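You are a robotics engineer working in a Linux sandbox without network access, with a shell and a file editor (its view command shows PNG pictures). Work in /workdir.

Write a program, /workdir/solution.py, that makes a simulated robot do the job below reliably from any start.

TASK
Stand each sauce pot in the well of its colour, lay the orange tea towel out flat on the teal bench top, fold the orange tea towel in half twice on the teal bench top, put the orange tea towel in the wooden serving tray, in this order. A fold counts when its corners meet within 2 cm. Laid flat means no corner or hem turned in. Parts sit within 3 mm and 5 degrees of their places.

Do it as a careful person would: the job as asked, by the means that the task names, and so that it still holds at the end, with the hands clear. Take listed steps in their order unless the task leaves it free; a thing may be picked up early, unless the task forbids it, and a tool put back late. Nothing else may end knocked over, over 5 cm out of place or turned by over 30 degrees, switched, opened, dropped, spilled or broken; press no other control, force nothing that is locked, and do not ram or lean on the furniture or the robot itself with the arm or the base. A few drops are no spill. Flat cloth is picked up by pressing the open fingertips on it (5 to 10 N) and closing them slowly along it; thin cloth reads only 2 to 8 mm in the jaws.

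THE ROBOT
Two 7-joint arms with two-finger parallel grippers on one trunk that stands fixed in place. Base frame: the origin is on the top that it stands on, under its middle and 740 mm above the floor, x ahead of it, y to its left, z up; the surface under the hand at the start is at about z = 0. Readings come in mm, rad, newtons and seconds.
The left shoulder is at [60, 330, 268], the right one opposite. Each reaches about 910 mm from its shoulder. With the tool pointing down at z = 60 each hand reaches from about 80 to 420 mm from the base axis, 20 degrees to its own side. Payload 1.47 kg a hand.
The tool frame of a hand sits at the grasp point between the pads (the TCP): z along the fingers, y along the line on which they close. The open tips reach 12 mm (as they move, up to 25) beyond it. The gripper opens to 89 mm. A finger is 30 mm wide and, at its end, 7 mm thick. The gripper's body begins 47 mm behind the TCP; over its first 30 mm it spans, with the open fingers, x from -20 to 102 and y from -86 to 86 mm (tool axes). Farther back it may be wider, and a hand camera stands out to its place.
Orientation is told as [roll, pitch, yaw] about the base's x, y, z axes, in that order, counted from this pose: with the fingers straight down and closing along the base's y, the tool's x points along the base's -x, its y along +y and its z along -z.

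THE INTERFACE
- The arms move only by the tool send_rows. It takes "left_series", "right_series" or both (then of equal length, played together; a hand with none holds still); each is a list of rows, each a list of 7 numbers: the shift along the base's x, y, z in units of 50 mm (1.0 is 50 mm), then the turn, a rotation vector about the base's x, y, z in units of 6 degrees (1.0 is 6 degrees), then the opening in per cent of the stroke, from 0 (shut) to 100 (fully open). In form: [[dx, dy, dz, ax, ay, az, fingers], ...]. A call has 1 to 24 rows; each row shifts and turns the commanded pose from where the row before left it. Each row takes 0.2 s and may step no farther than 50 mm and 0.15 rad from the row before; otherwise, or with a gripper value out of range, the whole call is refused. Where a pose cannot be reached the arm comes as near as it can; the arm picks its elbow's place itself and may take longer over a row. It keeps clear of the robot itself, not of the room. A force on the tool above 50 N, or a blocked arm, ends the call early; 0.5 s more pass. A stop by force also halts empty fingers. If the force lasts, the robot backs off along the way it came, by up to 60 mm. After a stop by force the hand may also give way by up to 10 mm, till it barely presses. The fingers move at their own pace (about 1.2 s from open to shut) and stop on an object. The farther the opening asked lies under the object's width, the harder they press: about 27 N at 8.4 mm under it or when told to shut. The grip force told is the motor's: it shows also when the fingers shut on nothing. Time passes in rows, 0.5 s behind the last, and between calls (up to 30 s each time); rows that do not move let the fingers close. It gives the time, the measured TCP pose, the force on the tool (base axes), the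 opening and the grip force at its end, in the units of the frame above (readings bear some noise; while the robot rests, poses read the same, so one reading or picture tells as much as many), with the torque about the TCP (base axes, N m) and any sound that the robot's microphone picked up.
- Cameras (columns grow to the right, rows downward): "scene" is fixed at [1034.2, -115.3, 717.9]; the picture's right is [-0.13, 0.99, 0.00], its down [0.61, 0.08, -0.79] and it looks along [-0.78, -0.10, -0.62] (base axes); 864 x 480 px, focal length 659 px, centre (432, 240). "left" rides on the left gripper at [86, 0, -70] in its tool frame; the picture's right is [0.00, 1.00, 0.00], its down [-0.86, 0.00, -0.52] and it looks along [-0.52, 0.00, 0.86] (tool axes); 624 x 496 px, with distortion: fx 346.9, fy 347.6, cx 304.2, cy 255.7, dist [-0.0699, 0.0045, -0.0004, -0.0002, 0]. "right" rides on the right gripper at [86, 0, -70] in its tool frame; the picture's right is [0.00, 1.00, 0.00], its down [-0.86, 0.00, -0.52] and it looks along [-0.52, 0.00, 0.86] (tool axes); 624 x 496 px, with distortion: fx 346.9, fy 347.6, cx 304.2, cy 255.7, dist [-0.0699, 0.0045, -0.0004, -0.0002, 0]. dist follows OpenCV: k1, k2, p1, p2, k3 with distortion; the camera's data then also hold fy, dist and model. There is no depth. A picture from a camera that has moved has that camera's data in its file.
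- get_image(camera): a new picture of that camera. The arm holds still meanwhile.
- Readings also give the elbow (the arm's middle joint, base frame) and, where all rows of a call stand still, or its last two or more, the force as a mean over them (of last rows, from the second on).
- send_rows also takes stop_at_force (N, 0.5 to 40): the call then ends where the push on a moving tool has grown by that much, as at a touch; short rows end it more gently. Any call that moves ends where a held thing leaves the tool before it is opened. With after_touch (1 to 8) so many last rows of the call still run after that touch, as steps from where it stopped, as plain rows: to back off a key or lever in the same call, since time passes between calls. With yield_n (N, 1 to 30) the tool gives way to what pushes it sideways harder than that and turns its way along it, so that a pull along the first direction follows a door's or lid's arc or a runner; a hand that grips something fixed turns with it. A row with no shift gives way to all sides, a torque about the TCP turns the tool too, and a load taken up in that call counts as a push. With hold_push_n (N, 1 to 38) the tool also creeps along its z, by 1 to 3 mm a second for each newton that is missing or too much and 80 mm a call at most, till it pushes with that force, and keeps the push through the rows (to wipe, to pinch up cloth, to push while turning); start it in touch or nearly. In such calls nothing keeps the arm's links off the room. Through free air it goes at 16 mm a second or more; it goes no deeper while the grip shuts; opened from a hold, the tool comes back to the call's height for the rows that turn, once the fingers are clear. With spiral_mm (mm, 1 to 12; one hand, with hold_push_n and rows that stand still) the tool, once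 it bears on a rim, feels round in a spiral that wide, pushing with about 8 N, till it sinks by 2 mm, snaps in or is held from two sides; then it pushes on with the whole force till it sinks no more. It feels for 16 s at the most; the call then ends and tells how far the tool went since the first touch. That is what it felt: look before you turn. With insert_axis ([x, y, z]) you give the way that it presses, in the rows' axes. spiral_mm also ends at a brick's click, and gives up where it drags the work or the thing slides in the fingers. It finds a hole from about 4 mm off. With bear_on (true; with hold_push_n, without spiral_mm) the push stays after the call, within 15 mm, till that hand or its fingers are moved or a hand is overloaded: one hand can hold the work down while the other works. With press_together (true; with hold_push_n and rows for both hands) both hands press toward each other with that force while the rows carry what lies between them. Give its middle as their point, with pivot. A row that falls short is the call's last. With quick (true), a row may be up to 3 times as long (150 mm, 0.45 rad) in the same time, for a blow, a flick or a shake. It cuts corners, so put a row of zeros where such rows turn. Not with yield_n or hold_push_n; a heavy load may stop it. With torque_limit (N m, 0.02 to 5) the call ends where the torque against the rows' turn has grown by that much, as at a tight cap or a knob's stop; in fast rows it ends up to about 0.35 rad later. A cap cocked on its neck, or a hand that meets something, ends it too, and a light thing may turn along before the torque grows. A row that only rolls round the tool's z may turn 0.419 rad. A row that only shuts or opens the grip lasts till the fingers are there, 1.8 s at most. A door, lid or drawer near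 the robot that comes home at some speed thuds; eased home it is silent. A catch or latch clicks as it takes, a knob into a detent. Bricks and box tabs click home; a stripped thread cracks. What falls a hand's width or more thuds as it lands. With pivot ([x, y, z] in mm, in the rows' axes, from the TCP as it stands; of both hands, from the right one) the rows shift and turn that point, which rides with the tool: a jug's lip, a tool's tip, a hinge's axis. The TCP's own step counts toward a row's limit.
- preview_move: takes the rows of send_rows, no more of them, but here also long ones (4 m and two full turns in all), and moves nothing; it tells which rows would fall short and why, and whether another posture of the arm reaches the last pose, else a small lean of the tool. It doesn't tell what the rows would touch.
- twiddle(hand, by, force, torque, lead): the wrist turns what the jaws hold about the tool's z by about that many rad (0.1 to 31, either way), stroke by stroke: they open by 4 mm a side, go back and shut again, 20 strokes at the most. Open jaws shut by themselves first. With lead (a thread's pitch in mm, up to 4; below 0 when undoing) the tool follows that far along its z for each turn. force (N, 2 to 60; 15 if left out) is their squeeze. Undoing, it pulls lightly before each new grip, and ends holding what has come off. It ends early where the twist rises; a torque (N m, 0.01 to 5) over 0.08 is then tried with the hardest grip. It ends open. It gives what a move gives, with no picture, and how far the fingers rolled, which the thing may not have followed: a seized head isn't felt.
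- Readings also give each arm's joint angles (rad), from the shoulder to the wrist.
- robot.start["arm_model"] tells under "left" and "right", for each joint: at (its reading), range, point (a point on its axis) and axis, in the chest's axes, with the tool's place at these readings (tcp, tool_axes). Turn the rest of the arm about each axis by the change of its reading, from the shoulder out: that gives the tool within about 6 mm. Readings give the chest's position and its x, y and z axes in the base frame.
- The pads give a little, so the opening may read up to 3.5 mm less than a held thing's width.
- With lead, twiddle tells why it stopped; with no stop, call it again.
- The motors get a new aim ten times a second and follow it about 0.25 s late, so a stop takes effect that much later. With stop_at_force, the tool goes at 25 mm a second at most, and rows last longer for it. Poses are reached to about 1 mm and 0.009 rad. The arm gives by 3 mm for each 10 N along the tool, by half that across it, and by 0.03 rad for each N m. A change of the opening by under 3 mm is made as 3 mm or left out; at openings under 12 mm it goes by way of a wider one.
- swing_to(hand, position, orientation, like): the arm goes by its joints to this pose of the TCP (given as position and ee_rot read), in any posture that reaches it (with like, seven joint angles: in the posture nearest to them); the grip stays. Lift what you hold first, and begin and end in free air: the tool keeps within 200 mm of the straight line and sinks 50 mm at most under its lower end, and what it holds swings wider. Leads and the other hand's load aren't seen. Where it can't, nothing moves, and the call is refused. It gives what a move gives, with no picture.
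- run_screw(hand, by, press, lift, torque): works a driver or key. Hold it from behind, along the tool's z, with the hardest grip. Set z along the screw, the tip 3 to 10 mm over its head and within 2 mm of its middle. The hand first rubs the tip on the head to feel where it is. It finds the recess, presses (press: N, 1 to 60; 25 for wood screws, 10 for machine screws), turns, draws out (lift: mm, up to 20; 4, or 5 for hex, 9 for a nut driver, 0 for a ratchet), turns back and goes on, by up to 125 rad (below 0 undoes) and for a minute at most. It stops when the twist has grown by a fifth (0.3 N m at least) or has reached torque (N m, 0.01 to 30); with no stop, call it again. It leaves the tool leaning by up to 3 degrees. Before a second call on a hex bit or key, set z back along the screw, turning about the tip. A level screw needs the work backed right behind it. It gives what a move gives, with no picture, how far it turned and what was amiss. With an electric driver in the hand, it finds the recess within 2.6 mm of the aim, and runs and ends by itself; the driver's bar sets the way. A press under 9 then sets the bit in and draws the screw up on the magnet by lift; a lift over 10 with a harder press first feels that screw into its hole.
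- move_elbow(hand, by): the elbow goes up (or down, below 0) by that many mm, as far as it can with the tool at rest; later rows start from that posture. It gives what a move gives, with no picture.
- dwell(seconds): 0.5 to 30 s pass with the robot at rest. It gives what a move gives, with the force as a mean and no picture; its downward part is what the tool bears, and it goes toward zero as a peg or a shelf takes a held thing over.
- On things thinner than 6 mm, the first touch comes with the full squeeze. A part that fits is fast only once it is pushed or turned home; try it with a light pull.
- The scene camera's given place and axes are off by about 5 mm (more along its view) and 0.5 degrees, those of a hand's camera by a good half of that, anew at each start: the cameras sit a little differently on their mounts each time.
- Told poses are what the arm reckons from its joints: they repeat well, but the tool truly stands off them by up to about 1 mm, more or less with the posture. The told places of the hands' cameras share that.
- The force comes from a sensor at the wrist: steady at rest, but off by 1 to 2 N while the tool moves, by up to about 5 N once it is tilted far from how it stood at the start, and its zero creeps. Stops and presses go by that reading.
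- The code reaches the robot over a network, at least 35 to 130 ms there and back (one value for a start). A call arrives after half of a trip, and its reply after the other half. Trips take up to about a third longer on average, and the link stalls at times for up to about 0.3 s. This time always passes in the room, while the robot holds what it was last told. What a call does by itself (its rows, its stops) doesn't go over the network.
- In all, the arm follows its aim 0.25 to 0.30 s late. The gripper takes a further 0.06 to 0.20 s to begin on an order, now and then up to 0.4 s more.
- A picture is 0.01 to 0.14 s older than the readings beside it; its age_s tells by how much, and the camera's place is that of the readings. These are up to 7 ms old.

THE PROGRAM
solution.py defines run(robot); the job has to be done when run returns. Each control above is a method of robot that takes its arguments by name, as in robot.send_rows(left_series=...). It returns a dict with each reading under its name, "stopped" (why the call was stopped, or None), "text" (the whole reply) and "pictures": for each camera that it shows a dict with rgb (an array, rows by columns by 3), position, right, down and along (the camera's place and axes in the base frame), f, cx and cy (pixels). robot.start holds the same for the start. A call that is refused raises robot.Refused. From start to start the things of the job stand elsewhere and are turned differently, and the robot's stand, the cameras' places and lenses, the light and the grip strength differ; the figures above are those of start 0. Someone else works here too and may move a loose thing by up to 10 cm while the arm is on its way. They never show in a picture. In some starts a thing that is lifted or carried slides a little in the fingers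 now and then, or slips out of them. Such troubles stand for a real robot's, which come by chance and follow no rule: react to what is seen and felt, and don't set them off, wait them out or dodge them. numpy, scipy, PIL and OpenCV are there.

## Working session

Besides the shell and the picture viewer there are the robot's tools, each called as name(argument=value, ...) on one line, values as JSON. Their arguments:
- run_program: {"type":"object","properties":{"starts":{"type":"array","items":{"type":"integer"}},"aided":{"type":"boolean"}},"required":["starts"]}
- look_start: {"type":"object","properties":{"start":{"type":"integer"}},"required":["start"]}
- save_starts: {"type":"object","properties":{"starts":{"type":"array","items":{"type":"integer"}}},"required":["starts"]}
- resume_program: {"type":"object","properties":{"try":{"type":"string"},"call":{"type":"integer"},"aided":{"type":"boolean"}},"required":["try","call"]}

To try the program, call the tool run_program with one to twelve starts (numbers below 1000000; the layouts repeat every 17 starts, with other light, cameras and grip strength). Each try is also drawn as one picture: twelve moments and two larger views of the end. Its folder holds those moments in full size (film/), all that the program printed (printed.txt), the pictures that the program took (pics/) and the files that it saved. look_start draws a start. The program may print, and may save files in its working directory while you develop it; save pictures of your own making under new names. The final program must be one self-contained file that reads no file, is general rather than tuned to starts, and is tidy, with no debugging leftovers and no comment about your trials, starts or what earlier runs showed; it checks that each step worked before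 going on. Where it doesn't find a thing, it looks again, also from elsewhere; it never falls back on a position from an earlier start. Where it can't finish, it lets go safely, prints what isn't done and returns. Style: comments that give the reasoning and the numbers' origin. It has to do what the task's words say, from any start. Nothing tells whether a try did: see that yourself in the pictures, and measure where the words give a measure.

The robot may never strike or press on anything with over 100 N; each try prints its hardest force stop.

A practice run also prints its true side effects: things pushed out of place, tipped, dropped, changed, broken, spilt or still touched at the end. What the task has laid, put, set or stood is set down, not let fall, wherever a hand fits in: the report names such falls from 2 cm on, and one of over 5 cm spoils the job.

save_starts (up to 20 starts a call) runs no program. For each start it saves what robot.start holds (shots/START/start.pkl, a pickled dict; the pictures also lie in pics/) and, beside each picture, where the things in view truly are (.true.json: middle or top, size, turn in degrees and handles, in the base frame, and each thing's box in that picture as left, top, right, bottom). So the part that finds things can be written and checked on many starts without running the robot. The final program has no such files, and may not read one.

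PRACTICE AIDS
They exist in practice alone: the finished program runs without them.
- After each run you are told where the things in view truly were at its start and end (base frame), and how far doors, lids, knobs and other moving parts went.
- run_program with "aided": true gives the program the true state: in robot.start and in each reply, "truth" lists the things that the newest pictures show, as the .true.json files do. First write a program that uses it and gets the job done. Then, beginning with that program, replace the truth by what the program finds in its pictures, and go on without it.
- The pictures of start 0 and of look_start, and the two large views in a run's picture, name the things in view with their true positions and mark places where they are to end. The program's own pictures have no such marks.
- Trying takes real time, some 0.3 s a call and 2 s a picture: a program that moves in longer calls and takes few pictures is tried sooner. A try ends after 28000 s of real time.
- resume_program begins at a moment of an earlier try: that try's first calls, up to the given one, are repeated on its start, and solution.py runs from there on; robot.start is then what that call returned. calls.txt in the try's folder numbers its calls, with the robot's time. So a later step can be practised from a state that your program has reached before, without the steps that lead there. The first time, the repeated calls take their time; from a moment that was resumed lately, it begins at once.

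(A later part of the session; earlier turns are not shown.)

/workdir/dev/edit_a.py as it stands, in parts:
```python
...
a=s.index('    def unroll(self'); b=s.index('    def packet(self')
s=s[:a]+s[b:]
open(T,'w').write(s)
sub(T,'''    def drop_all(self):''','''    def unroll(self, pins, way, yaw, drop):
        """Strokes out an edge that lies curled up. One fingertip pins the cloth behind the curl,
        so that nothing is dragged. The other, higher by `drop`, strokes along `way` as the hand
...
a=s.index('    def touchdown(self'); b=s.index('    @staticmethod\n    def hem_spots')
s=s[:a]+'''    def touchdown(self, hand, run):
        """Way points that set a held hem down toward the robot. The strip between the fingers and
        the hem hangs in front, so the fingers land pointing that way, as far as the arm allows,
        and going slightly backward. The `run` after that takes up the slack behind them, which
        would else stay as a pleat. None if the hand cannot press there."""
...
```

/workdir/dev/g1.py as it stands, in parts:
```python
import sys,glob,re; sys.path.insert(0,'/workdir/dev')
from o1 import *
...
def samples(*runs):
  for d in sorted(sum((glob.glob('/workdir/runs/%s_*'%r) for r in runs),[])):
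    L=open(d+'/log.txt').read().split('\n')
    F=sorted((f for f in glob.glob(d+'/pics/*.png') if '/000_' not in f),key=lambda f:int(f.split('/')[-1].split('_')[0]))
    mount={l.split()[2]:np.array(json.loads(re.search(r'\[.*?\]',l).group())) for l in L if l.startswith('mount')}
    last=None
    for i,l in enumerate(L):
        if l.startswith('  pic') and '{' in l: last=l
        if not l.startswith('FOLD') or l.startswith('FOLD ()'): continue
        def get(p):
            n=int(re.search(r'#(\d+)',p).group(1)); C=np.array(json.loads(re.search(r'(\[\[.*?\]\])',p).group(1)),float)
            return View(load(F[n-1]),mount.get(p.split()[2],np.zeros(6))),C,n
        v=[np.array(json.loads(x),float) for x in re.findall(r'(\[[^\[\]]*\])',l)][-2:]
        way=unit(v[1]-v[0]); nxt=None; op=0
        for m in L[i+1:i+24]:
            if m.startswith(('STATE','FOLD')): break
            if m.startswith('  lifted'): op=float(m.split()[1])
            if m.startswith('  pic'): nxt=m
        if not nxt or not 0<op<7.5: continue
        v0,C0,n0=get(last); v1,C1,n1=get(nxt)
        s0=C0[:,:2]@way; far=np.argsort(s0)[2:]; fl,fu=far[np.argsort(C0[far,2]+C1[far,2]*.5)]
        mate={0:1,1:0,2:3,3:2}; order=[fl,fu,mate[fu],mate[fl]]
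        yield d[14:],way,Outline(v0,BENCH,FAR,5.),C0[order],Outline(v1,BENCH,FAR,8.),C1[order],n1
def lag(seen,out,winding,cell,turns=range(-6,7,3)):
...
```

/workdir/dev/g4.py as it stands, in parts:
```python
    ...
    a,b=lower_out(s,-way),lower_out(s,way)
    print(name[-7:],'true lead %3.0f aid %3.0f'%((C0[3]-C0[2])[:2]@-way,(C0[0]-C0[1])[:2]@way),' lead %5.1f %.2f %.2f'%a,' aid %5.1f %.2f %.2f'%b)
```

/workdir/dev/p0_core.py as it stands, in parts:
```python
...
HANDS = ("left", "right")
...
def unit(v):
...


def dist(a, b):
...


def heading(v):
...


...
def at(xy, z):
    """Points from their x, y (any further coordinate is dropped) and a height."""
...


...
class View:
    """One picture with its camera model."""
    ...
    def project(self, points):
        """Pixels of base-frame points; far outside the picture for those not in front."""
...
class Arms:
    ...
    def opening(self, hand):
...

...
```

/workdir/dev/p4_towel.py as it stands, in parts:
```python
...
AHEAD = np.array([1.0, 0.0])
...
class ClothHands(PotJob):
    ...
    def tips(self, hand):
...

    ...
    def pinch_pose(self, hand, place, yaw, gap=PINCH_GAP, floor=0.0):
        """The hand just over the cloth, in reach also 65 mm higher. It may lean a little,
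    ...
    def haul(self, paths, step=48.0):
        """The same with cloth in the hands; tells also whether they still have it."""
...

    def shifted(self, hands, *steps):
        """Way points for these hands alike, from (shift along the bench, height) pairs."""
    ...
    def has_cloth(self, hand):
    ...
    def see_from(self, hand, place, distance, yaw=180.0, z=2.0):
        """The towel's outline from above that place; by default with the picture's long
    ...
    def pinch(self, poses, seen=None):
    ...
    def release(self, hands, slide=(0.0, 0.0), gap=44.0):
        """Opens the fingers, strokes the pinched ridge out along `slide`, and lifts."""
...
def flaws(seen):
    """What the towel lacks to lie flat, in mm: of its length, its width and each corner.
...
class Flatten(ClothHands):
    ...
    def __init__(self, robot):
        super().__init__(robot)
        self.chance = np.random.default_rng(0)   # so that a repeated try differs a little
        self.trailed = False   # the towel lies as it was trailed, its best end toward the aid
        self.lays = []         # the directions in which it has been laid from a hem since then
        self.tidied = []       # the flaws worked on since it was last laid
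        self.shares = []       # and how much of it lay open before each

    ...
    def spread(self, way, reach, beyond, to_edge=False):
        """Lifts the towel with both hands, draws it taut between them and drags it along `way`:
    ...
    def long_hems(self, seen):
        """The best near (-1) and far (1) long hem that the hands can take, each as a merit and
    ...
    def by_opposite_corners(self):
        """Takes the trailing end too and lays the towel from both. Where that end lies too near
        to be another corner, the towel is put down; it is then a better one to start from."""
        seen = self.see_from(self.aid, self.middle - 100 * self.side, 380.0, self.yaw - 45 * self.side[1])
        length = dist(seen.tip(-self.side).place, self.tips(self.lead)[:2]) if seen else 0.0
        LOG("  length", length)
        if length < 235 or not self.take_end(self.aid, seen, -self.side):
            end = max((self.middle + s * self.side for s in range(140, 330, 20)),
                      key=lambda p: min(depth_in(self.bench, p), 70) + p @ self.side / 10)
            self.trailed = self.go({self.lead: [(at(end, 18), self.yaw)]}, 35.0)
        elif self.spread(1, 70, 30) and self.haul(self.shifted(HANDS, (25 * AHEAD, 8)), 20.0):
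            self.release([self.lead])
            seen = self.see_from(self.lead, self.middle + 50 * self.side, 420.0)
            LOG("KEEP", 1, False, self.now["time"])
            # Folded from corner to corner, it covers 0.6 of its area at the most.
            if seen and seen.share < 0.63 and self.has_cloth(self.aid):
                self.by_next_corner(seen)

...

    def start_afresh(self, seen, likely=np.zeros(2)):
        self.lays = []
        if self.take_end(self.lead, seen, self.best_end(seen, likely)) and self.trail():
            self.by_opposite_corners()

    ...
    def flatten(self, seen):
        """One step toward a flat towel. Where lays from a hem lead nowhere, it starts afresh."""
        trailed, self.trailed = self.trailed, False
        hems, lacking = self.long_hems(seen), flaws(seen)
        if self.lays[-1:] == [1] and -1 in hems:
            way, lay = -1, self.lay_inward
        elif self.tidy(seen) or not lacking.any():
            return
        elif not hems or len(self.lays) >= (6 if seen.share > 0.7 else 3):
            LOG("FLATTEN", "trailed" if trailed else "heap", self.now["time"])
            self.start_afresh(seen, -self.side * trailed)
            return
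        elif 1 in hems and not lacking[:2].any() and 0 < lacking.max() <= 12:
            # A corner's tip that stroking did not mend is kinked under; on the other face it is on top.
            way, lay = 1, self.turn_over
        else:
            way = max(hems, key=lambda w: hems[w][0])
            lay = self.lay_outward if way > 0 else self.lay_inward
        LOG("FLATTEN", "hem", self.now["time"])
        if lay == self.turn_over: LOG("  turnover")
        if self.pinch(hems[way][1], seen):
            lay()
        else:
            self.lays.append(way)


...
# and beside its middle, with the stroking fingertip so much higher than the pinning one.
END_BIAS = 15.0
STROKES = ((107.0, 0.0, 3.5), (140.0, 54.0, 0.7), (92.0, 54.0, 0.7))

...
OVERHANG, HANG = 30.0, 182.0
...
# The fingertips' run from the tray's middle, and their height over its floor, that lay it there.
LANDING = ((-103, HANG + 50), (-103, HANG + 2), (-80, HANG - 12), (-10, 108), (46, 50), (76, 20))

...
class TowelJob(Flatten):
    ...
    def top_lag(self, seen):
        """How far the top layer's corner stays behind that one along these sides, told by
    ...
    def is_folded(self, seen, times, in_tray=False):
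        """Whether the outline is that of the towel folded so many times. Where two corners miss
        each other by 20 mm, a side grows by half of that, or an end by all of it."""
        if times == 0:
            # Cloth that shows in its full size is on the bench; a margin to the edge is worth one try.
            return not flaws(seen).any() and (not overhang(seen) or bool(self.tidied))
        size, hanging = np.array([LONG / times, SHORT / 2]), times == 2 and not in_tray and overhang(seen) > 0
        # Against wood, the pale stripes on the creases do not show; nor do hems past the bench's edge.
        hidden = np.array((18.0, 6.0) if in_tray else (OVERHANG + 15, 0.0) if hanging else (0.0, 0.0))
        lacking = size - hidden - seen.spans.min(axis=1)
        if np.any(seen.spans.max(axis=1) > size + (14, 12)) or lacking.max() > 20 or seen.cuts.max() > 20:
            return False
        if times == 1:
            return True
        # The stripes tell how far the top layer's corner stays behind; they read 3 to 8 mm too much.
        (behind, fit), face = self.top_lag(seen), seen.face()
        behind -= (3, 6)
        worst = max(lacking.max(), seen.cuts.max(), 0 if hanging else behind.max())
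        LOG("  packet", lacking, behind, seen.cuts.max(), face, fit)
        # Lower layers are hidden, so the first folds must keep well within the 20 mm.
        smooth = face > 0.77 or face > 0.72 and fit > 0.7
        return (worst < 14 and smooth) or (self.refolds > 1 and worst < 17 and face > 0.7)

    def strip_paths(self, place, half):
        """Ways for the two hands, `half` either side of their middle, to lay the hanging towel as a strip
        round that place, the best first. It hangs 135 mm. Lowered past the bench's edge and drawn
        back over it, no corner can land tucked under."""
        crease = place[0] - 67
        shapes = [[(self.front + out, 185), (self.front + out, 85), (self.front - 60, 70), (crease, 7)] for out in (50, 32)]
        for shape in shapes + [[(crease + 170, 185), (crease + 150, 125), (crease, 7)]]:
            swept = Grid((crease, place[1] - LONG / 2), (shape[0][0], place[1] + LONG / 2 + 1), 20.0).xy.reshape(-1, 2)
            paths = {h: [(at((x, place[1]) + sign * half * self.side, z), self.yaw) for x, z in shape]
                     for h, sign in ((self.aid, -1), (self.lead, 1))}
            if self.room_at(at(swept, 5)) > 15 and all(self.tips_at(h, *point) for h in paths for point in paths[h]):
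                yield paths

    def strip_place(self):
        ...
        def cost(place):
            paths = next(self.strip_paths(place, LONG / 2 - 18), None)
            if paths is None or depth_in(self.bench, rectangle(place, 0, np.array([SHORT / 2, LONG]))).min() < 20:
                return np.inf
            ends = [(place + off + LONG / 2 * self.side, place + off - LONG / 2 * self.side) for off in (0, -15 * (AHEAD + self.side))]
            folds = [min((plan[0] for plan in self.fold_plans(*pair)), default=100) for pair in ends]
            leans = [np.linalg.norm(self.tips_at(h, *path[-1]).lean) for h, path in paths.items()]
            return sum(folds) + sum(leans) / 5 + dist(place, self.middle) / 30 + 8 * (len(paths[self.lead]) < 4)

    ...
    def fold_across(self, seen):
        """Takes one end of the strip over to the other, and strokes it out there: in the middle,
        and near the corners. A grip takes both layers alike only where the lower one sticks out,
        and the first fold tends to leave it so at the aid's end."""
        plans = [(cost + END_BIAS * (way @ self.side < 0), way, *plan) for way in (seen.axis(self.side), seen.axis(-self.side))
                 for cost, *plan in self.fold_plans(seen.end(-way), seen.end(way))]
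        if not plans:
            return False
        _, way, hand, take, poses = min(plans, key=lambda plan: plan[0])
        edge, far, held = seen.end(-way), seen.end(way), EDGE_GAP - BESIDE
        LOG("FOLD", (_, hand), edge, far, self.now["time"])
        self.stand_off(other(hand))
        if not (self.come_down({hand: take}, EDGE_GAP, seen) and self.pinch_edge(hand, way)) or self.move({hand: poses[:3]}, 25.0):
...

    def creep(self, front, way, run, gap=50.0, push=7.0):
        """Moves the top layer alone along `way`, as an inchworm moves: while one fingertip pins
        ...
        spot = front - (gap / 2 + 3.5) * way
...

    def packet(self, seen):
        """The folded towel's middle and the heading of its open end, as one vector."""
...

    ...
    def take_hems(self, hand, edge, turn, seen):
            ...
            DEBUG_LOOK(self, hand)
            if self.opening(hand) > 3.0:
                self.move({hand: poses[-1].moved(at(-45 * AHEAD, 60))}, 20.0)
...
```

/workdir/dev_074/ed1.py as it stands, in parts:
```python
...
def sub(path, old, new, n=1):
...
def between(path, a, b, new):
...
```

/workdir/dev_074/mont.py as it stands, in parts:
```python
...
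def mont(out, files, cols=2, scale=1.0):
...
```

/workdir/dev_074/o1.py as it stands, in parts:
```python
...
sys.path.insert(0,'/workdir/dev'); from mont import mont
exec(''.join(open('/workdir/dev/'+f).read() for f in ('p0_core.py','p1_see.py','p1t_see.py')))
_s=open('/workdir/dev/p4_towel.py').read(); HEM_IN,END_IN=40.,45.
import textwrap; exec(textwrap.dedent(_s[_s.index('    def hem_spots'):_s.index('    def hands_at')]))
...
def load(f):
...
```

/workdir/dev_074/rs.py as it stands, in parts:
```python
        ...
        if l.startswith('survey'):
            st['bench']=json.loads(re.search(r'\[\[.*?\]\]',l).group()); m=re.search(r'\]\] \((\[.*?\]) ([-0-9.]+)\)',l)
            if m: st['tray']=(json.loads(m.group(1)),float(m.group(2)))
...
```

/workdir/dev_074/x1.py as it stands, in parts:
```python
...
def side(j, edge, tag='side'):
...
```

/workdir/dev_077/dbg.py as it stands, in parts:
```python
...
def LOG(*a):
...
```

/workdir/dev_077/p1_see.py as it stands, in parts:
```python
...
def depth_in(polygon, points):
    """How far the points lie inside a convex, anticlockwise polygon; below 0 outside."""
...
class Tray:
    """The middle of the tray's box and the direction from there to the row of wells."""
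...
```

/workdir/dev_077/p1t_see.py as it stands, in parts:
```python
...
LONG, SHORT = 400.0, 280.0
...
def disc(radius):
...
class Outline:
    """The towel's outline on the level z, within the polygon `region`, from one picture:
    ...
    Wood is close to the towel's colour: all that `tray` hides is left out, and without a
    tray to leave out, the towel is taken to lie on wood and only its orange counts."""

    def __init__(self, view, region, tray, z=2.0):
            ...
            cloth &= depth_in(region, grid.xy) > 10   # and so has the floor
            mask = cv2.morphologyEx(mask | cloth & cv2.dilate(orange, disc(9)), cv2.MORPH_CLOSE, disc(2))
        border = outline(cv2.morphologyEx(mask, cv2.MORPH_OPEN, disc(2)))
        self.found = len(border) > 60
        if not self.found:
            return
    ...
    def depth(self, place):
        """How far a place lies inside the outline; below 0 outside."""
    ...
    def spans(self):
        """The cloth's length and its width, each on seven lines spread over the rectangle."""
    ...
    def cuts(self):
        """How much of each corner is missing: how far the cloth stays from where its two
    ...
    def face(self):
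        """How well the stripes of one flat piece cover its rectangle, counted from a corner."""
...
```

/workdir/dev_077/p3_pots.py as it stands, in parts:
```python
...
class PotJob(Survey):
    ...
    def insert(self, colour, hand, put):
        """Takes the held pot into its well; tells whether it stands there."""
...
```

```bash
cd /workdir; grep -vE "swivel|^  pic|packet" runs/080_start94/log.txt | cut -c1-200 | tail -n +10
```

```text
  scene #6 38 {22 [[405,-70,9],[418,-85,2],[416,-80,1],[419,-88,10]] 0.27} (40 88.8)
  scene #7 44 {22 [[405,-68,9],[417,-84,2],[415,-79,1],[419,-87,9]] 0.27} (40 88.8)
fold True
folded False ([24.2,-2.6] 0.906)
C folded #9 [[405,-68,9],[417,-84,2],[415,-79,1],[419,-87,9]] 22 spread 23.6 (40 88.8) 397
C in (i) #11 [[405,-70,1],[416,-75,1],[416,-72,1],[419,-81,30]] 32 spread 34 (40 19.5) 405
   STOP 57 stopped in row 3 (right hand): the held thing left the tool; the commanded pose is now the measured one
(i) True ([12.5,-2.9] 0.898)
C (i) #13 [[407,-56,3],[418,-68,3],[418,-66,1],[419,-71,22]] 22 spread 27 (40 88.8) 409
```

```bash
cd /workdir; for s in 98 86 85 94; do echo == $s; sed -n '/^  hems/,/^END\|^STATE\|^GIVEUP/p' runs/077_start$s/log.txt | grep -v swivel | cut -c1-230 | head -14; done
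```

```text
== 98
  hems 5.7
  scene #103 733 {36 [[531,-91,31],[516,-92,13],[521,-87,10],[514,-90,30]] 0.25} (5.7 88.8)
  left #104 0 3.9 {90 [[494,-84,82],[484,-85,63],[493,-71,55],[460,-88,82]] 0.21}
  scene #105 737 {261 [[383,-91,261],[387,-92,234],[414,-78,234],[361,-81,239]] 0.06} (3.9 88.8)
  landing [0.03,1.0] (([167,13,262] 69.8 [0.0,0.0]) ([175,187,47] 49.5 [7.8,-10.0])) 90
  scene #106 741 {272 [[235,6,272],[235,9,245],[220,37,247],[218,-25,250]] 0.06} (3.9 88.8)
  scene #107 744 {56 [[241,171,46],[233,203,33],[226,214,31],[232,162,28]] 0.22} (3.9 88.8)
  scene #108 748 {39 [[243,227,34],[236,221,20],[228,227,14],[239,211,34]] 0.25} (24 88.8)
GIVEUP time
== 86
  hems 5.2
  scene #62 365 {35 [[586,21,28],[576,12,11],[583,14,10],[573,13,15]] 0.24} (5.2 88.4)
  left #63 0.0239 4.4 {87 [[551,35,71],[553,32,52],[559,40,50],[537,24,66]] 0.19}
  scene #64 369 {260 [[449,18,260],[448,11,242],[461,16,244],[441,13,244]] 0.05} (4.4 88.4)
  landing [-0.28,0.96] (([323,284,262] 26 [10.8,-5.3]) ([264,472,45] -18.7 [0.0,40.0])) 89.9
  scene #65 372 {274 [[388,301,258],[387,307,241],[379,322,245],[391,298,241]] 0.06} (4.4 88.4)
  scene #66 374 {51 [[326,500,46],[329,496,26],[323,502,22],[335,489,35]] 0.24} (4.4 88.4)
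  scene #67 378 {35 [[326,509,10],[332,499,8],[326,504,7],[337,493,15]] 0.26} (24.4 88.4)
  pic #68 left t 572 (0.179 ([287,392] 104 [188,139]) [168,105] [179,135] [78.2,65.8,6.3,2.9] 17.4) {35 [[326,509,10],[332,499,8],[326,504,7],[337,493,15]] 0.26}
SPREAD 4 (20) [[326,509,10],[332,499,8],[326,504,7],[337,493,15]]
  close 4 #69 left {35 [[326,509,10],[332,499,8],[326,504,7],[337,493,15]] 0.26}
  pinch ((left [298,441,10] 205 2.4)) 590
  pic #70 right t 619 (0.227 ([350,-260] 113 [259,144]) [169,60] [249,133] [6.5,14.4,32.9,20.2] 0.972) {59 [[348,-294,18],[355,-175,1],[390,-300,1],[394,-383,1]] 0.23}
STATE 0 619 
== 85
  hems 5.1
  scene #80 517 {27 [[572,-347,9],[567,-355,16],[579,-352,18],[568,-350,8]] 0.26} (39.9 5.1)
  left #81 0 4.5 {86 [[536,-340,56],[519,-355,75],[541,-345,63],[529,-346,59]] 0.21}
  scene #82 521 {252 [[453,-346,242],[398,-328,232],[442,-354,248],[451,-349,236]] 0.06} (39.9 4.5)
  landing [-0.6,-0.8] (([389,102,262] -89.4 [0.0,0.0]) ([277,-48,47] -89.1 [0.0,-20.0])) 270
  scene #83 524 {263 [[332,124,253],[346,151,249],[333,127,261],[334,126,248]] 0.06} (39.9 4.5)
  scene #84 526 {49 [[223,-21,32],[225,-10,34],[222,-21,40],[226,-20,31]] 0.25} (39.9 4.5)
  scene #85 530 {31 [[216,-30,7],[220,-16,18],[213,-29,11],[217,-24,9]] 0.27} (39.9 24.3)
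  pic #86 left t 850 (0.231 ([324,12] 53.6 [197,146]) [187,132] [194,141] [6.1,2.3,1.0,4.2] 13.6) {31 [[216,-30,7],[220,-16,18],[213,-29,11],[217,-24,9]] 0.27}
SPREAD 4 (18) [[216,-30,7],[220,-16,18],[213,-29,11],[217,-24,9]]
  close 4 #87 right {31 [[216,-30,7],[220,-16,18],[213,-29,11],[217,-24,9]] 0.27}
  packet [-5.3,1.7] [5.7,2.5] 6.11 0.845 0.911
END 860 {31 [[216,-30,7],[220,-16,18],[213,-29,11],[217,-24,9]] 0.27}
== 94
  hems 5.1
  scene #55 319 {32 [[579,4,27],[568,1,7],[571,2,8],[564,-4,18]] 0.25} (5.1 75.5)
  left #56 0 4 {86 [[547,20,71],[537,11,61],[543,17,55],[520,-2,72]] 0.21}
  scene #57 323 {259 [[447,5,258],[450,3,238],[469,14,238],[433,-3,238]] 0.06} (4 75.5)
  landing [-0.72,0.69] (([379,325,262] 47.1 [0.0,0.0]) ([240,461,45] 10.1 [3.9,40.0])) 90
  scene #58 328 {269 [[425,363,269],[422,370,248],[407,379,250],[442,357,248]] 0.06} (4.5 75.5)
  scene #59 332 {49 [[285,503,49],[279,504,20],[277,505,20],[300,503,35]] 0.25} (4 75.5)
  scene #60 336 {29 [[271,515,13],[280,509,8],[274,508,7],[293,508,18]] 0.27} (24 75.5)
  pic #61 left t 504 (0.203 ([307,401] 134 [193,136]) [168,124] [187,135] [4.1,10.9,5.4,3.1] 22.3) {29 [[271,515,13],[280,509,8],[274,508,7],[293,508,18]] 0.27}
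SPREAD 4 (24) [[271,515,13],[280,509,8],[274,508,7],[293,508,18]]
  close 4 #62 left {29 [[271,515,13],[280,509,8],[274,508,7],[293,508,18]] 0.27}
  packet [13.9,9.7] [8.3,-8.9] 10.9 0.735 0.875
END 506 {29 [[271,515,13],[280,509,8],[274,508,7],[293,508,18]] 0.27}
```

```bash
cd /workdir; python3 - <<'E'
import glob,cv2,sys
sys.path.insert(0,'dev'); from mont import mont
def pic(run,n):
    F=sorted((f for f in glob.glob('runs/%s/pics/*.png'%run) if '/000_' not in f),key=lambda f:int(f.split('/')[-1].split('_')[0]))
    im=cv2.resize(cv2.imread(F[n-1]),(520,413)); cv2.putText(im,'%s #%d'%(run,n),(5,16),0,.55,(0,255,255),2); return im
mont('v/a.png',[pic('077_start86',67),pic('077_start86',68),pic('077_start94',61),pic('077_start98',107),pic('077_start98',108),pic('077_start85',86)],3)
E
grep "^survey" runs/077_start98/log.txt | tail -1 | grep -o "\]\] ([^)]*)"; grep "^check" runs/077_start98/log.txt | tail -1; grep "pic #.*" runs/077_start9[13]/log.txt | tail -1 | cut -c1-200; grep -B1 -A3 "SPREAD 4" runs/077_start9[13]/log.txt | cut -c1-220
```

```text
]] ([165,116] 271)
check ((0.963 [0.87,0.5]) (0.985 [0.79,-0.75]) (0.97 [0.54,0.42]) (0.996 [0.08,-0.21]))
runs/077_start93/log.txt:  pic #107 left t 1036 (0.21 ([248,250] 72 [180,146]) [171,120] [179,144] [0.8,11.3,2.5,0.5] 21.1) {23 [[155,173,12],[156,174,8],[157,170,7],[155,176,18]] 0.27}
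runs/077_start91/log.txt-  pic #66 left t 637 (0.229 ([302,167] 65.1 [200,144]) [183,134] [197,140] [3.7,0.5,1.3,8.7] 12) {28 [[201,105,7],[206,124,16],[201,104,13],[201,111,8]] 0.26}
runs/077_start91/log.txt:SPREAD 4 (22) [[201,105,7],[206,124,16],[201,104,13],[201,111,8]]
runs/077_start91/log.txt-   swivel left 14.6 0.212 0.637
runs/077_start91/log.txt-  close 4 #67 left {28 [[201,105,7],[206,124,16],[201,104,13],[201,111,8]] 0.26}
runs/077_start91/log.txt-  packet [-1.07,0.14] [11.1,0.7] 8.73 0.844 0.919
--
runs/077_start93/log.txt-  pic #107 left t 1036 (0.21 ([248,250] 72 [180,146]) [171,120] [179,144] [0.8,11.3,2.5,0.5] 21.1) {23 [[155,173,12],[156,174,8],[157,170,7],[155,176,18]] 0.27}
runs/077_start93/log.txt:SPREAD 4 (13) [[155,173,12],[156,174,8],[157,170,7],[155,176,18]]
runs/077_start93/log.txt-   swivel left 4.65 0.0822 0.374
runs/077_start93/log.txt-  close 4 #108 left {23 [[155,173,12],[156,174,8],[157,170,7],[155,176,18]] 0.27}
runs/077_start93/log.txt-  packet [11.2,14.0] [-8.7,-4.1] 11.3 0.915 0.91
```

View /workdir/v/a.png

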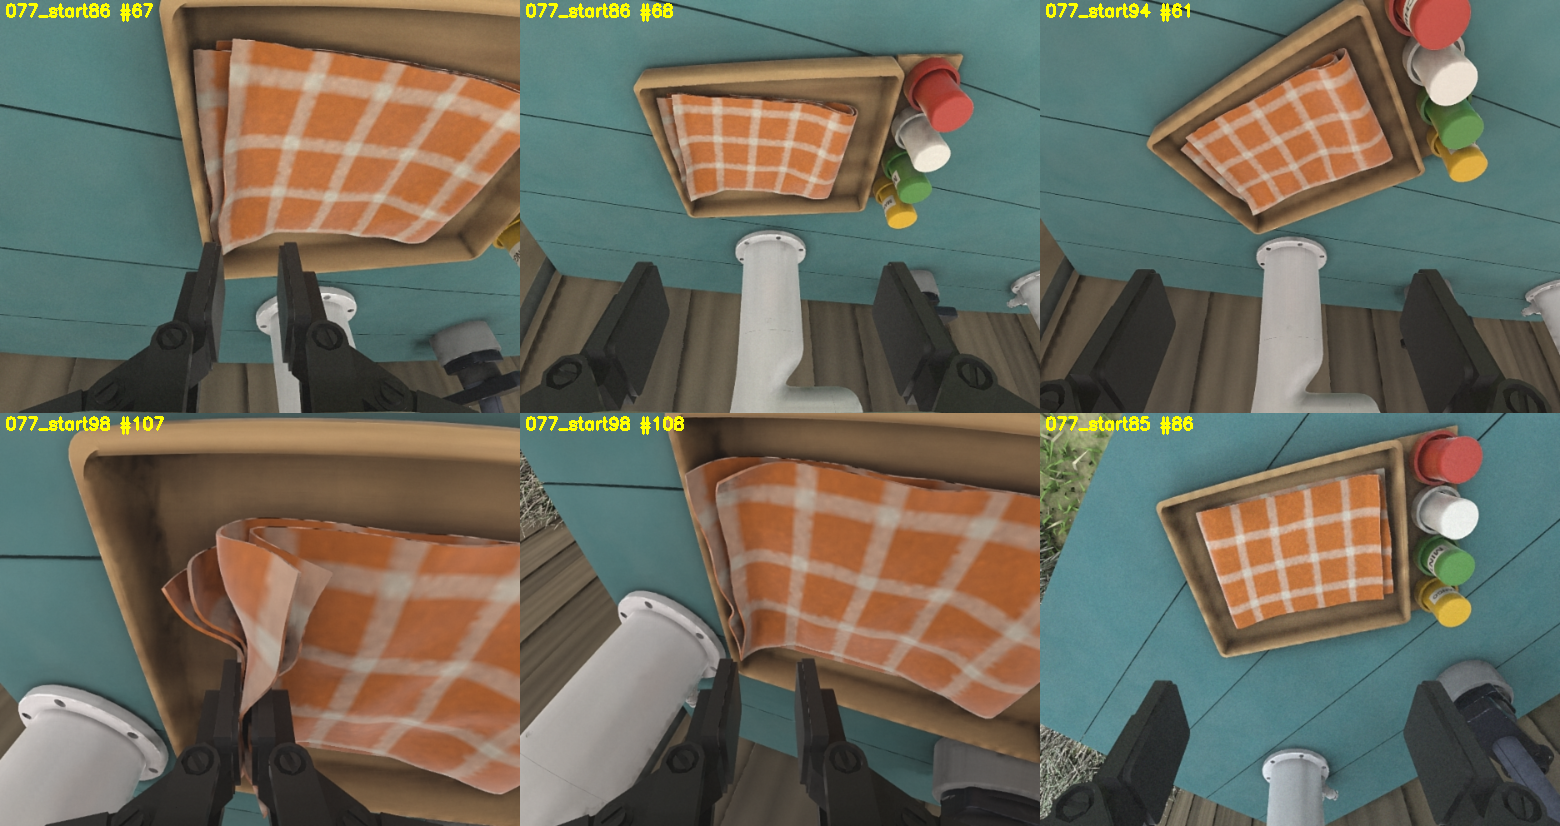

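```bash
cd /workdir/dev; python3 - <<'E'
from ed1 import *
P='p4_towel.py'
between(P,'    def creep(self','    def packet(self','')
sub(P,"END_BIAS = 15.0\n","")
sub(P,"cost + END_BIAS * (way @ self.side < 0)","cost + 25 * (way @ self.side < 0)")
sub(P,"""            ends = [(place + off + LONG / 2 * self.side, place + off - LONG / 2 * self.side) for off in (0, -15 * (AHEAD + self.side))]""",
      """            ends = [(place + off - LONG / 2 * self.side, place + off + LONG / 2 * self.side) for off in (0, -15 * (AHEAD + self.side))]""")
between(P,'        # Against wood, the pale stripes on the creases','    def strip_paths(','''        # Against wood, the pale stripes on the creases do not show; nor do hems past the bench's edge.
        hidden = np.array((22.0, 10.0) if in_tray else (OVERHANG + 15, 0.0) if hanging else (0.0, 0.0))
        worst = max(*(size - hidden - seen.spans.min(axis=1)), *seen.cuts)
        if np.any(seen.spans.max(axis=1) > size + (14, 12)) or worst > 20:
            return False
        if times == 1:
            return True
        (lag, fit), face = self.top_lag(seen), seen.face()
        worst = max(worst, 0.0 if hanging else np.linalg.norm(lag.clip(0)))
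        LOG("  packet", size - hidden - seen.spans.min(axis=1), lag, seen.cuts.max(), face, fit)
        # The top corner lies 6 to 13 mm above the lowest, which leaves 15 of the 20 mm. Sliding and
        # carrying shift no layer, so the looks after them, which are less clear, allow more.
        limit = 20 if self.stage == 3 else 17 if self.refolds > 1 else 14
        return worst < limit and (face > 0.77 or face > 0.7 and fit > 0.7)

''')
sub(P,"(-10, 108), (46, 50), (76, 20))","(-12, 108), (41, 50), (69, 20))")
sub(P,"if self.opening(hand) > 3.0:","if self.opening(hand) > 3.6:")
# K-step: the other way after a failure
sub(P,'''        self.lays = []         # the directions''','''        self.diagonal = 1      # the direction in which it is next laid from opposite corners
        self.lays = []         # the directions''')
between(P,'        elif self.spread(1, 70, 30) and self.haul(','    def start_afresh(','''        elif self.spread(self.diagonal, 70, 30) and self.haul(self.shifted(HANDS, (25 * self.diagonal * AHEAD, 8)), 20.0):
            self.release([self.lead])
            seen = self.see_from(self.lead, self.middle + 50 * self.side, 420.0)
            LOG("KEEP", self.diagonal, False, self.now["time"])
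            # Folded from corner to corner, it covers 0.6 of its area at the most.
            if seen and seen.share < 0.63 and self.has_cloth(self.aid):
                self.by_next_corner(seen, self.diagonal)

    def by_next_corner(self, seen, laid):
        """The aid keeps its corner while the lead takes the other one of the same long hem. That
        sticks out, up to 230 mm behind the line from corner to corner, on the lead's side. If its
        flap is the lower of the two, the upper one catches on the hem and the towel does not open.
        It tends to fold alike next time, so it is then laid the other way, which swaps the flaps."""
        back = -laid * AHEAD
        held, tip = self.tips(self.aid)[:2], seen.tip(unit(0.7 * self.side + back))
        inward = unit(tip.spot - tip.place)
        inner = tip.place + 55 * inward
        spot = inner if not tip.corner and seen.depth(inner) > 28 else tip.spot
        LOG("  next", tip, dist(tip.place, held), (tip.place - held) @ back)
        if (275 < dist(tip.place, held) < LONG + 30 and (tip.place - held) @ back > 85
                and any(self.pinch({self.lead: self.pinch_pose(self.lead, p, heading(held - p))})
                        for p in (spot, spot + 12 * inward))):
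            LOG("FLATTEN", "next", self.now["time"])
            self.diagonal = -laid
            (self.lay_inward if laid > 0 else self.lay_outward)()

''')
sub(P,'''        hems, lacking = self.long_hems(seen), flaws(seen)
''','''        hems, lacking = self.long_hems(seen), flaws(seen)
        self.diagonal = 1 if seen.share > 0.76 else self.diagonal
''')
sub('p1t_see.py','''            mask = cv2.morphologyEx(mask | cloth & cv2.dilate(orange, disc(9)), cv2.MORPH_CLOSE, disc(2))
''','''            mask = cv2.morphologyEx(mask | cloth & cv2.dilate(orange, disc(9)), cv2.MORPH_CLOSE, disc(2))
        elif (squares := cv2.findNonZero(cv2.morphologyEx(orange, cv2.MORPH_OPEN, disc(2)))) is not None:
            mask = cv2.fillConvexPoly(np.zeros_like(mask), cv2.convexHull(squares), 1)
''')
sub('p1t_see.py','''tray to leave out, the towel is taken to lie on wood and only its orange counts."""''','''tray to leave out, the towel is taken to lie on wood: it is then the hull of its orange."""''')
E
cat > g5.py <<'E'
import sys,glob,re; sys.path.insert(0,'/workdir/dev')
from o1 import *
from g1 import lag
ims=[]
for d in sorted(sum((glob.glob('/workdir/runs/%s_*'%r) for r in sys.argv[1:]),[])):
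    L=open(d+'/log.txt').read().split('\n')
    F=sorted((f for f in glob.glob(d+'/pics/*.png') if '/000_' not in f),key=lambda f:int(f.split('/')[-1].split('_')[0]))
    mount={l.split()[2]:np.array(json.loads(re.search(r'\[.*?\]',l).group())) for l in L if l.startswith('mount')}
    for i,l in enumerate(L):
        if l.startswith('survey'):
            m=re.search(r'\]\] \((\[.*?\]) ([-0-9.]+)\)',l)
            if m: tray=Tray(json.loads(m.group(1)),float(m.group(2)))
        if l.startswith('  landing'): way=np.array(json.loads(re.search(r'\[.*?\]',l).group()))
        if l.startswith('SPREAD 4') and L[i-1].startswith('  pic'):
            p=L[i-1]; n=int(re.search(r'#(\d+)',p).group(1)); v=View(load(F[n-1]),mount.get(p.split()[2],np.zeros(6)))
            o=Outline(v,tray.box,None,14.)
            if not o.found: print(d[-11:],'none'); continue
            w=int(os.environ.get('W',-1)) if 'os' in globals() else -1
            corner,axes,top,fit=lag(o,way,w,((13,100),(9,50)))
            print(d[-11:],l.split()[2],o.spans.min(1).round(),o.spans.max(1).round(),o.cuts.round(),'lag',(axes@(corner-top)).round(),'%.2f %.2f'%(fit,o.face()),depth_in(tray.box,o.points).min().round())
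            im=v.rgb[:,:,::-1].copy()
            for q in v.project(at(o.points,14.)): cv2.circle(im,tuple(q.round().astype(int)),1,(0,255,0),-1)
            cv2.putText(im,d[-11:],(5,20),0,.7,(0,255,255),2); ims.append(cv2.resize(im,(400,318)))
mont('/workdir/v/a.png',ims,4)
E
python3 -V; python3 g5.py '07?' '06?'
```

```text
Python 3.13.15Traceback (most recent call last):
  File "/workdir/dev/g5.py", line 6, in <module>
    L=open(d+'/log.txt').read().split('\n')
      ~~~~^^^^^^^^^^^^^^
FileNotFoundError: [Errno 2] No such file or directory: '/workdir/runs/071_start0/log.txt'
```

View /workdir/v/a.png

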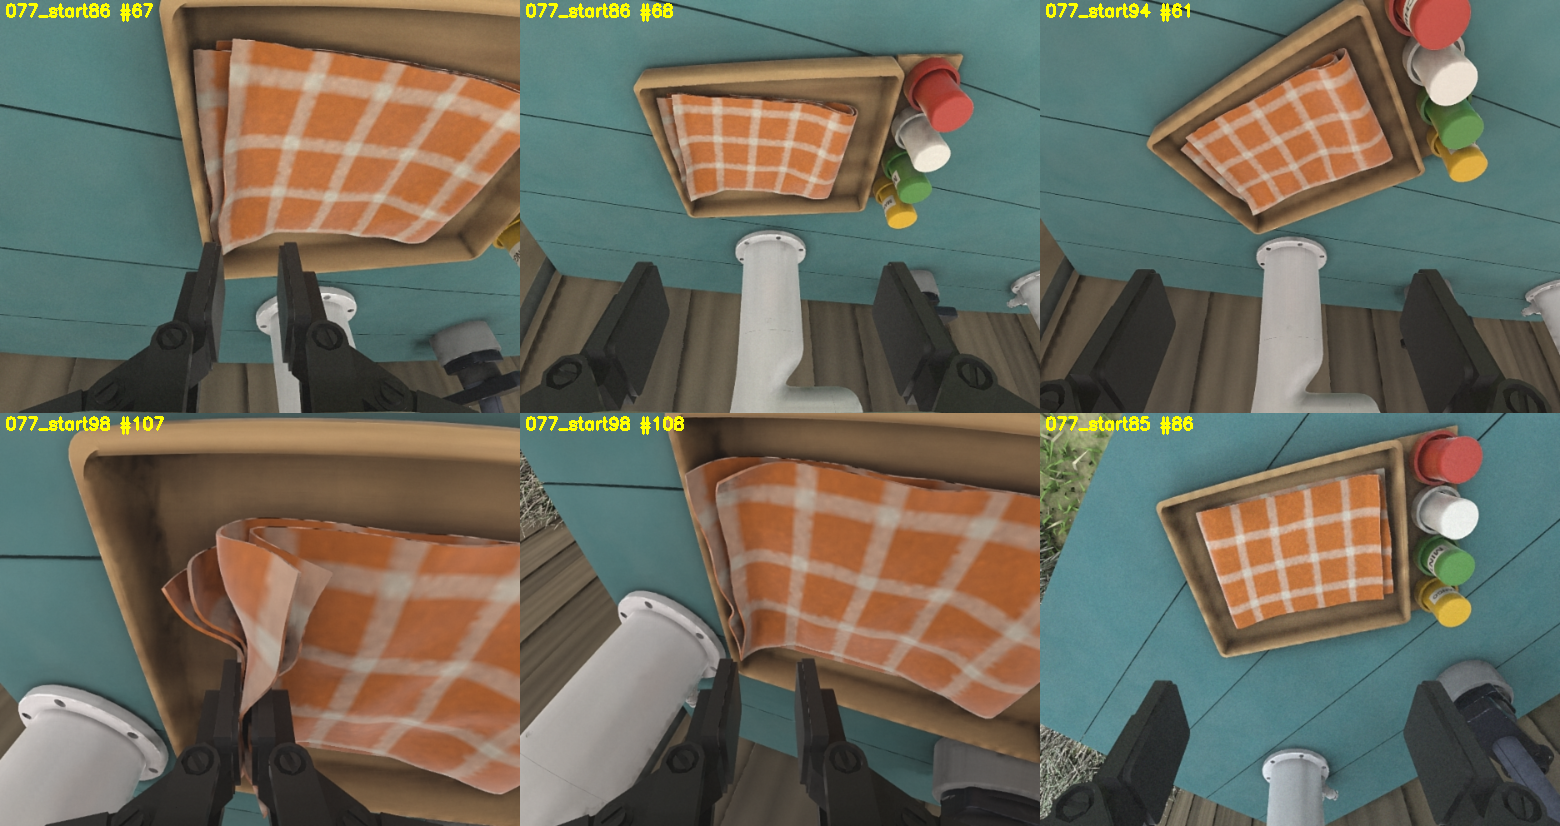

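```bash
cd /workdir/dev && ls && cat g5.py && cat dbg.py && wc -l p*.py
```

```text
b.sh
base0.py
c1.py
c2.py
c3.py
c4.py
c5.py
cn.py
cv1.py
dbg.py
e1.py
e10.py
e2.py
e3.py
e4.py
e5.py
e6.py
e7.py
e8.py
e9.py
ed1.py
ed2.py
edit_a.py
edit_b.py
f1.py
f2.py
f3.py
f4.py
g1.py
g2.py
g3.py
g4.py
g5.py
k1.py
lay.py
lp.py
mk1.sh
mock.py
mont.py
o1.py
old_p2_0900.txt
old_p3_0900.txt
old_p4_0800.txt
old_p4_0900.txt
old_p4_crease.txt
old_tray1.txt
p0_core.py
p1_see.py
p1t_see.py
p2_room.py
p3_pots.py
p4_towel.py
pk.py
pl.py
pt.py
pv.py
pv2.py
pv3.py
pv4.py
q1.py
rc.py
rp.py
rs.py
sg.py
side.py
sm.py
t1.py
t2.py
t3.py
t4.py
t5.py
t6.py
tl.py
tl.sh
top.py
tp.py
x1.py
xl.py
xm.py
xm2.py
z1.py
import sys,glob,re; sys.path.insert(0,'/workdir/dev')
from o1 import *
from g1 import lag
ims=[]
for d in sorted(sum((glob.glob('/workdir/runs/%s_*'%r) for r in sys.argv[1:]),[])):
    L=open(d+'/log.txt').read().split('\n')
    F=sorted((f for f in glob.glob(d+'/pics/*.png') if '/000_' not in f),key=lambda f:int(f.split('/')[-1].split('_')[0]))
    mount={l.split()[2]:np.array(json.loads(re.search(r'\[.*?\]',l).group())) for l in L if l.startswith('mount')}
    for i,l in enumerate(L):
        if l.startswith('survey'):
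            m=re.search(r'\]\] \((\[.*?\]) ([-0-9.]+)\)',l)
            if m: tray=Tray(json.loads(m.group(1)),float(m.group(2)))
        if l.startswith('  landing'): way=np.array(json.loads(re.search(r'\[.*?\]',l).group()))
        if l.startswith('SPREAD 4') and L[i-1].startswith('  pic'):
            p=L[i-1]; n=int(re.search(r'#(\d+)',p).group(1)); v=View(load(F[n-1]),mount.get(p.split()[2],np.zeros(6)))
            o=Outline(v,tray.box,None,14.)
            if not o.found: print(d[-11:],'none'); continue
            w=int(os.environ.get('W',-1)) if 'os' in globals() else -1
            corner,axes,top,fit=lag(o,way,w,((13,100),(9,50)))
            print(d[-11:],l.split()[2],o.spans.min(1).round(),o.spans.max(1).round(),o.cuts.round(),'lag',(axes@(corner-top)).round(),'%.2f %.2f'%(fit,o.face()),depth_in(tray.box,o.points).min().round())
            im=v.rgb[:,:,::-1].copy()
            for q in v.project(at(o.points,14.)): cv2.circle(im,tuple(q.round().astype(int)),1,(0,255,0),-1)
            cv2.putText(im,d[-11:],(5,20),0,.7,(0,255,255),2); ims.append(cv2.resize(im,(400,318)))
mont('/workdir/v/a.png',ims,4)

import time as _time, traceback as _tb
np.set_printoptions(precision=2, suppress=True, linewidth=200)
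def _f(x):
    if isinstance(x, (float, np.floating)): return '%.3g' % x if abs(x) < 100 else '%.0f' % x
    if isinstance(x, np.ndarray):
        m = np.abs(x).max() if x.size else 0
        return str(np.round(x.astype(float), 2).tolist() if m < 5 else np.round(x.astype(float), 1).tolist() if m < 100 else np.round(x).astype(int).tolist()).replace(' ', '')
    if isinstance(x, (tuple, list)): return '(' + ' '.join(map(_f, x)) + ')'
    if isinstance(x, dict): return '{' + ' '.join(_f(np.array(v) if isinstance(v, list) else v) for v in x.values()) + '}'
    return str(x)
def LOG(*a):
    with open('log.txt', 'a') as f: print(*map(_f, a), file=f)
def truth(a, name):
    r = [x for x in a.now.get('truth') or [] if name in x['name']]
    return r[0] if r else None
def TRUE(a, name):
    t = truth(a, {'red': 'chilli', 'white': 'garlic', 'green': 'mint', 'yellow': 'mango'}.get(name, name))
    return t and {k: v for k, v in t.items() if k in (('own_corners', 'lies_open', 'top_z') if name == 'towel' else ('centre', 'tilt'))}
def DEBUG_LOOK(a, cam='scene'):
    if a.aided: a.look(cam); LOG('  scene', '#%d' % a.pics, a.calls, TRUE(a, 'towel'), [a.opening(h) for h in HANDS])
def DEBUG_LIMIT(a):
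    if a.now['time'] > T_LIMIT: raise TimeUp()
class TimeUp(BaseException): pass
T_LIMIT = 1150
def DEBUG_CORNERS(a, stage, history):
    t = truth(a, 'towel')
    if not (a.aided and t and stage >= 2 and history[-2:] != [stage] * 2): return
    C = np.array(t['own_corners'], float); mid = np.array(t['centre'][:2], float)
    groups = [C] if stage > 2 else [C[[0, 3]], C[[1, 2]]]
    LOG('SPREAD', stage, [round(max(dist(p, q) for p in g for q in g)) for g in groups], C)
    for g in groups:
        c = g.mean(axis=0); hand = a.nearer_hand(c)
        v = a.look_at(hand, c, 170.0)
        if v: LOG('  close', stage, '#%d' % a.pics, hand, TRUE(a, 'towel'))
class Dbg(TowelJob):
    calls = 0
    def note(self, reply):
        self.calls += 1
        if reply.get('stopped') and 'as was asked' not in reply['stopped']: LOG('   STOP', self.calls, reply['stopped'][:110])
        for h in HANDS:
            if reply.get(h + '_elbow', [0])[0] < -100: LOG('   ELBOW', self.calls, h, np.array(reply[h + '_elbow']))
        return super().note(reply)
    def reaches(self, paths):
        self.calls += 1
        series = self.rows(paths, step=400.0, row_turn=1.5)
        try: text = self.robot.preview_move(**{h + "_series": r for h, r in series.items()})['text']
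        except self.robot.Refused as e: text = 'short REFUSED ' + str(e)
        r = 'short' not in text
        if not r: LOG('   short', self.calls, [(h, q.p, q.yaw, q.lean) for h, p in paths.items() for q in [p if isinstance(p, Pose) else p[-1]]], text[:260].replace('\n', ' '))
        return r
    pics = 0
    def look(self, camera):
        self.pics += 1
        return super().look(camera)
    def travel(self, hand, goal, *a, **k):
        r = super().travel(hand, goal, *a, **k)
        if not r: LOG('   no travel', self.calls, hand, self.pose(hand).p, goal.p, goal.yaw, goal.lean)
        return r
    def move(self, paths, step=48.0, **o):
        r = super().move(paths, step, **o)
        for h, p in paths.items():
            g = p if isinstance(p, Pose) else p[-1]
            if not r and self.off(h, g) > 8: LOG('   OFF', self.calls, h, self.pose(h).p, g.p, g.yaw, g.lean)
        return r
def main(robot, *steps):
    j = Dbg(robot); j.aided = bool(robot.start.get('truth'))
    try:
        for s in steps: s(j)
    except TimeUp: LOG('GIVEUP time')
    except GiveUp as e: LOG('GIVEUP', e); print('GIVEUP', e)
    except Exception: LOG(_tb.format_exc()); print(_tb.format_exc()[-300:])
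    j.clear_hands()
    LOG('done', j.now['time'], _time.process_time())
   365 p0_core.py
   264 p1_see.py
   244 p1t_see.py
   263 p2_room.py
   545 p3_pots.py
  1173 p4_towel.py
    21 pk.py
    16 pl.py
    14 pt.py
    22 pv.py
    29 pv2.py
    22 pv3.py
    19 pv4.py
  2997 total
```

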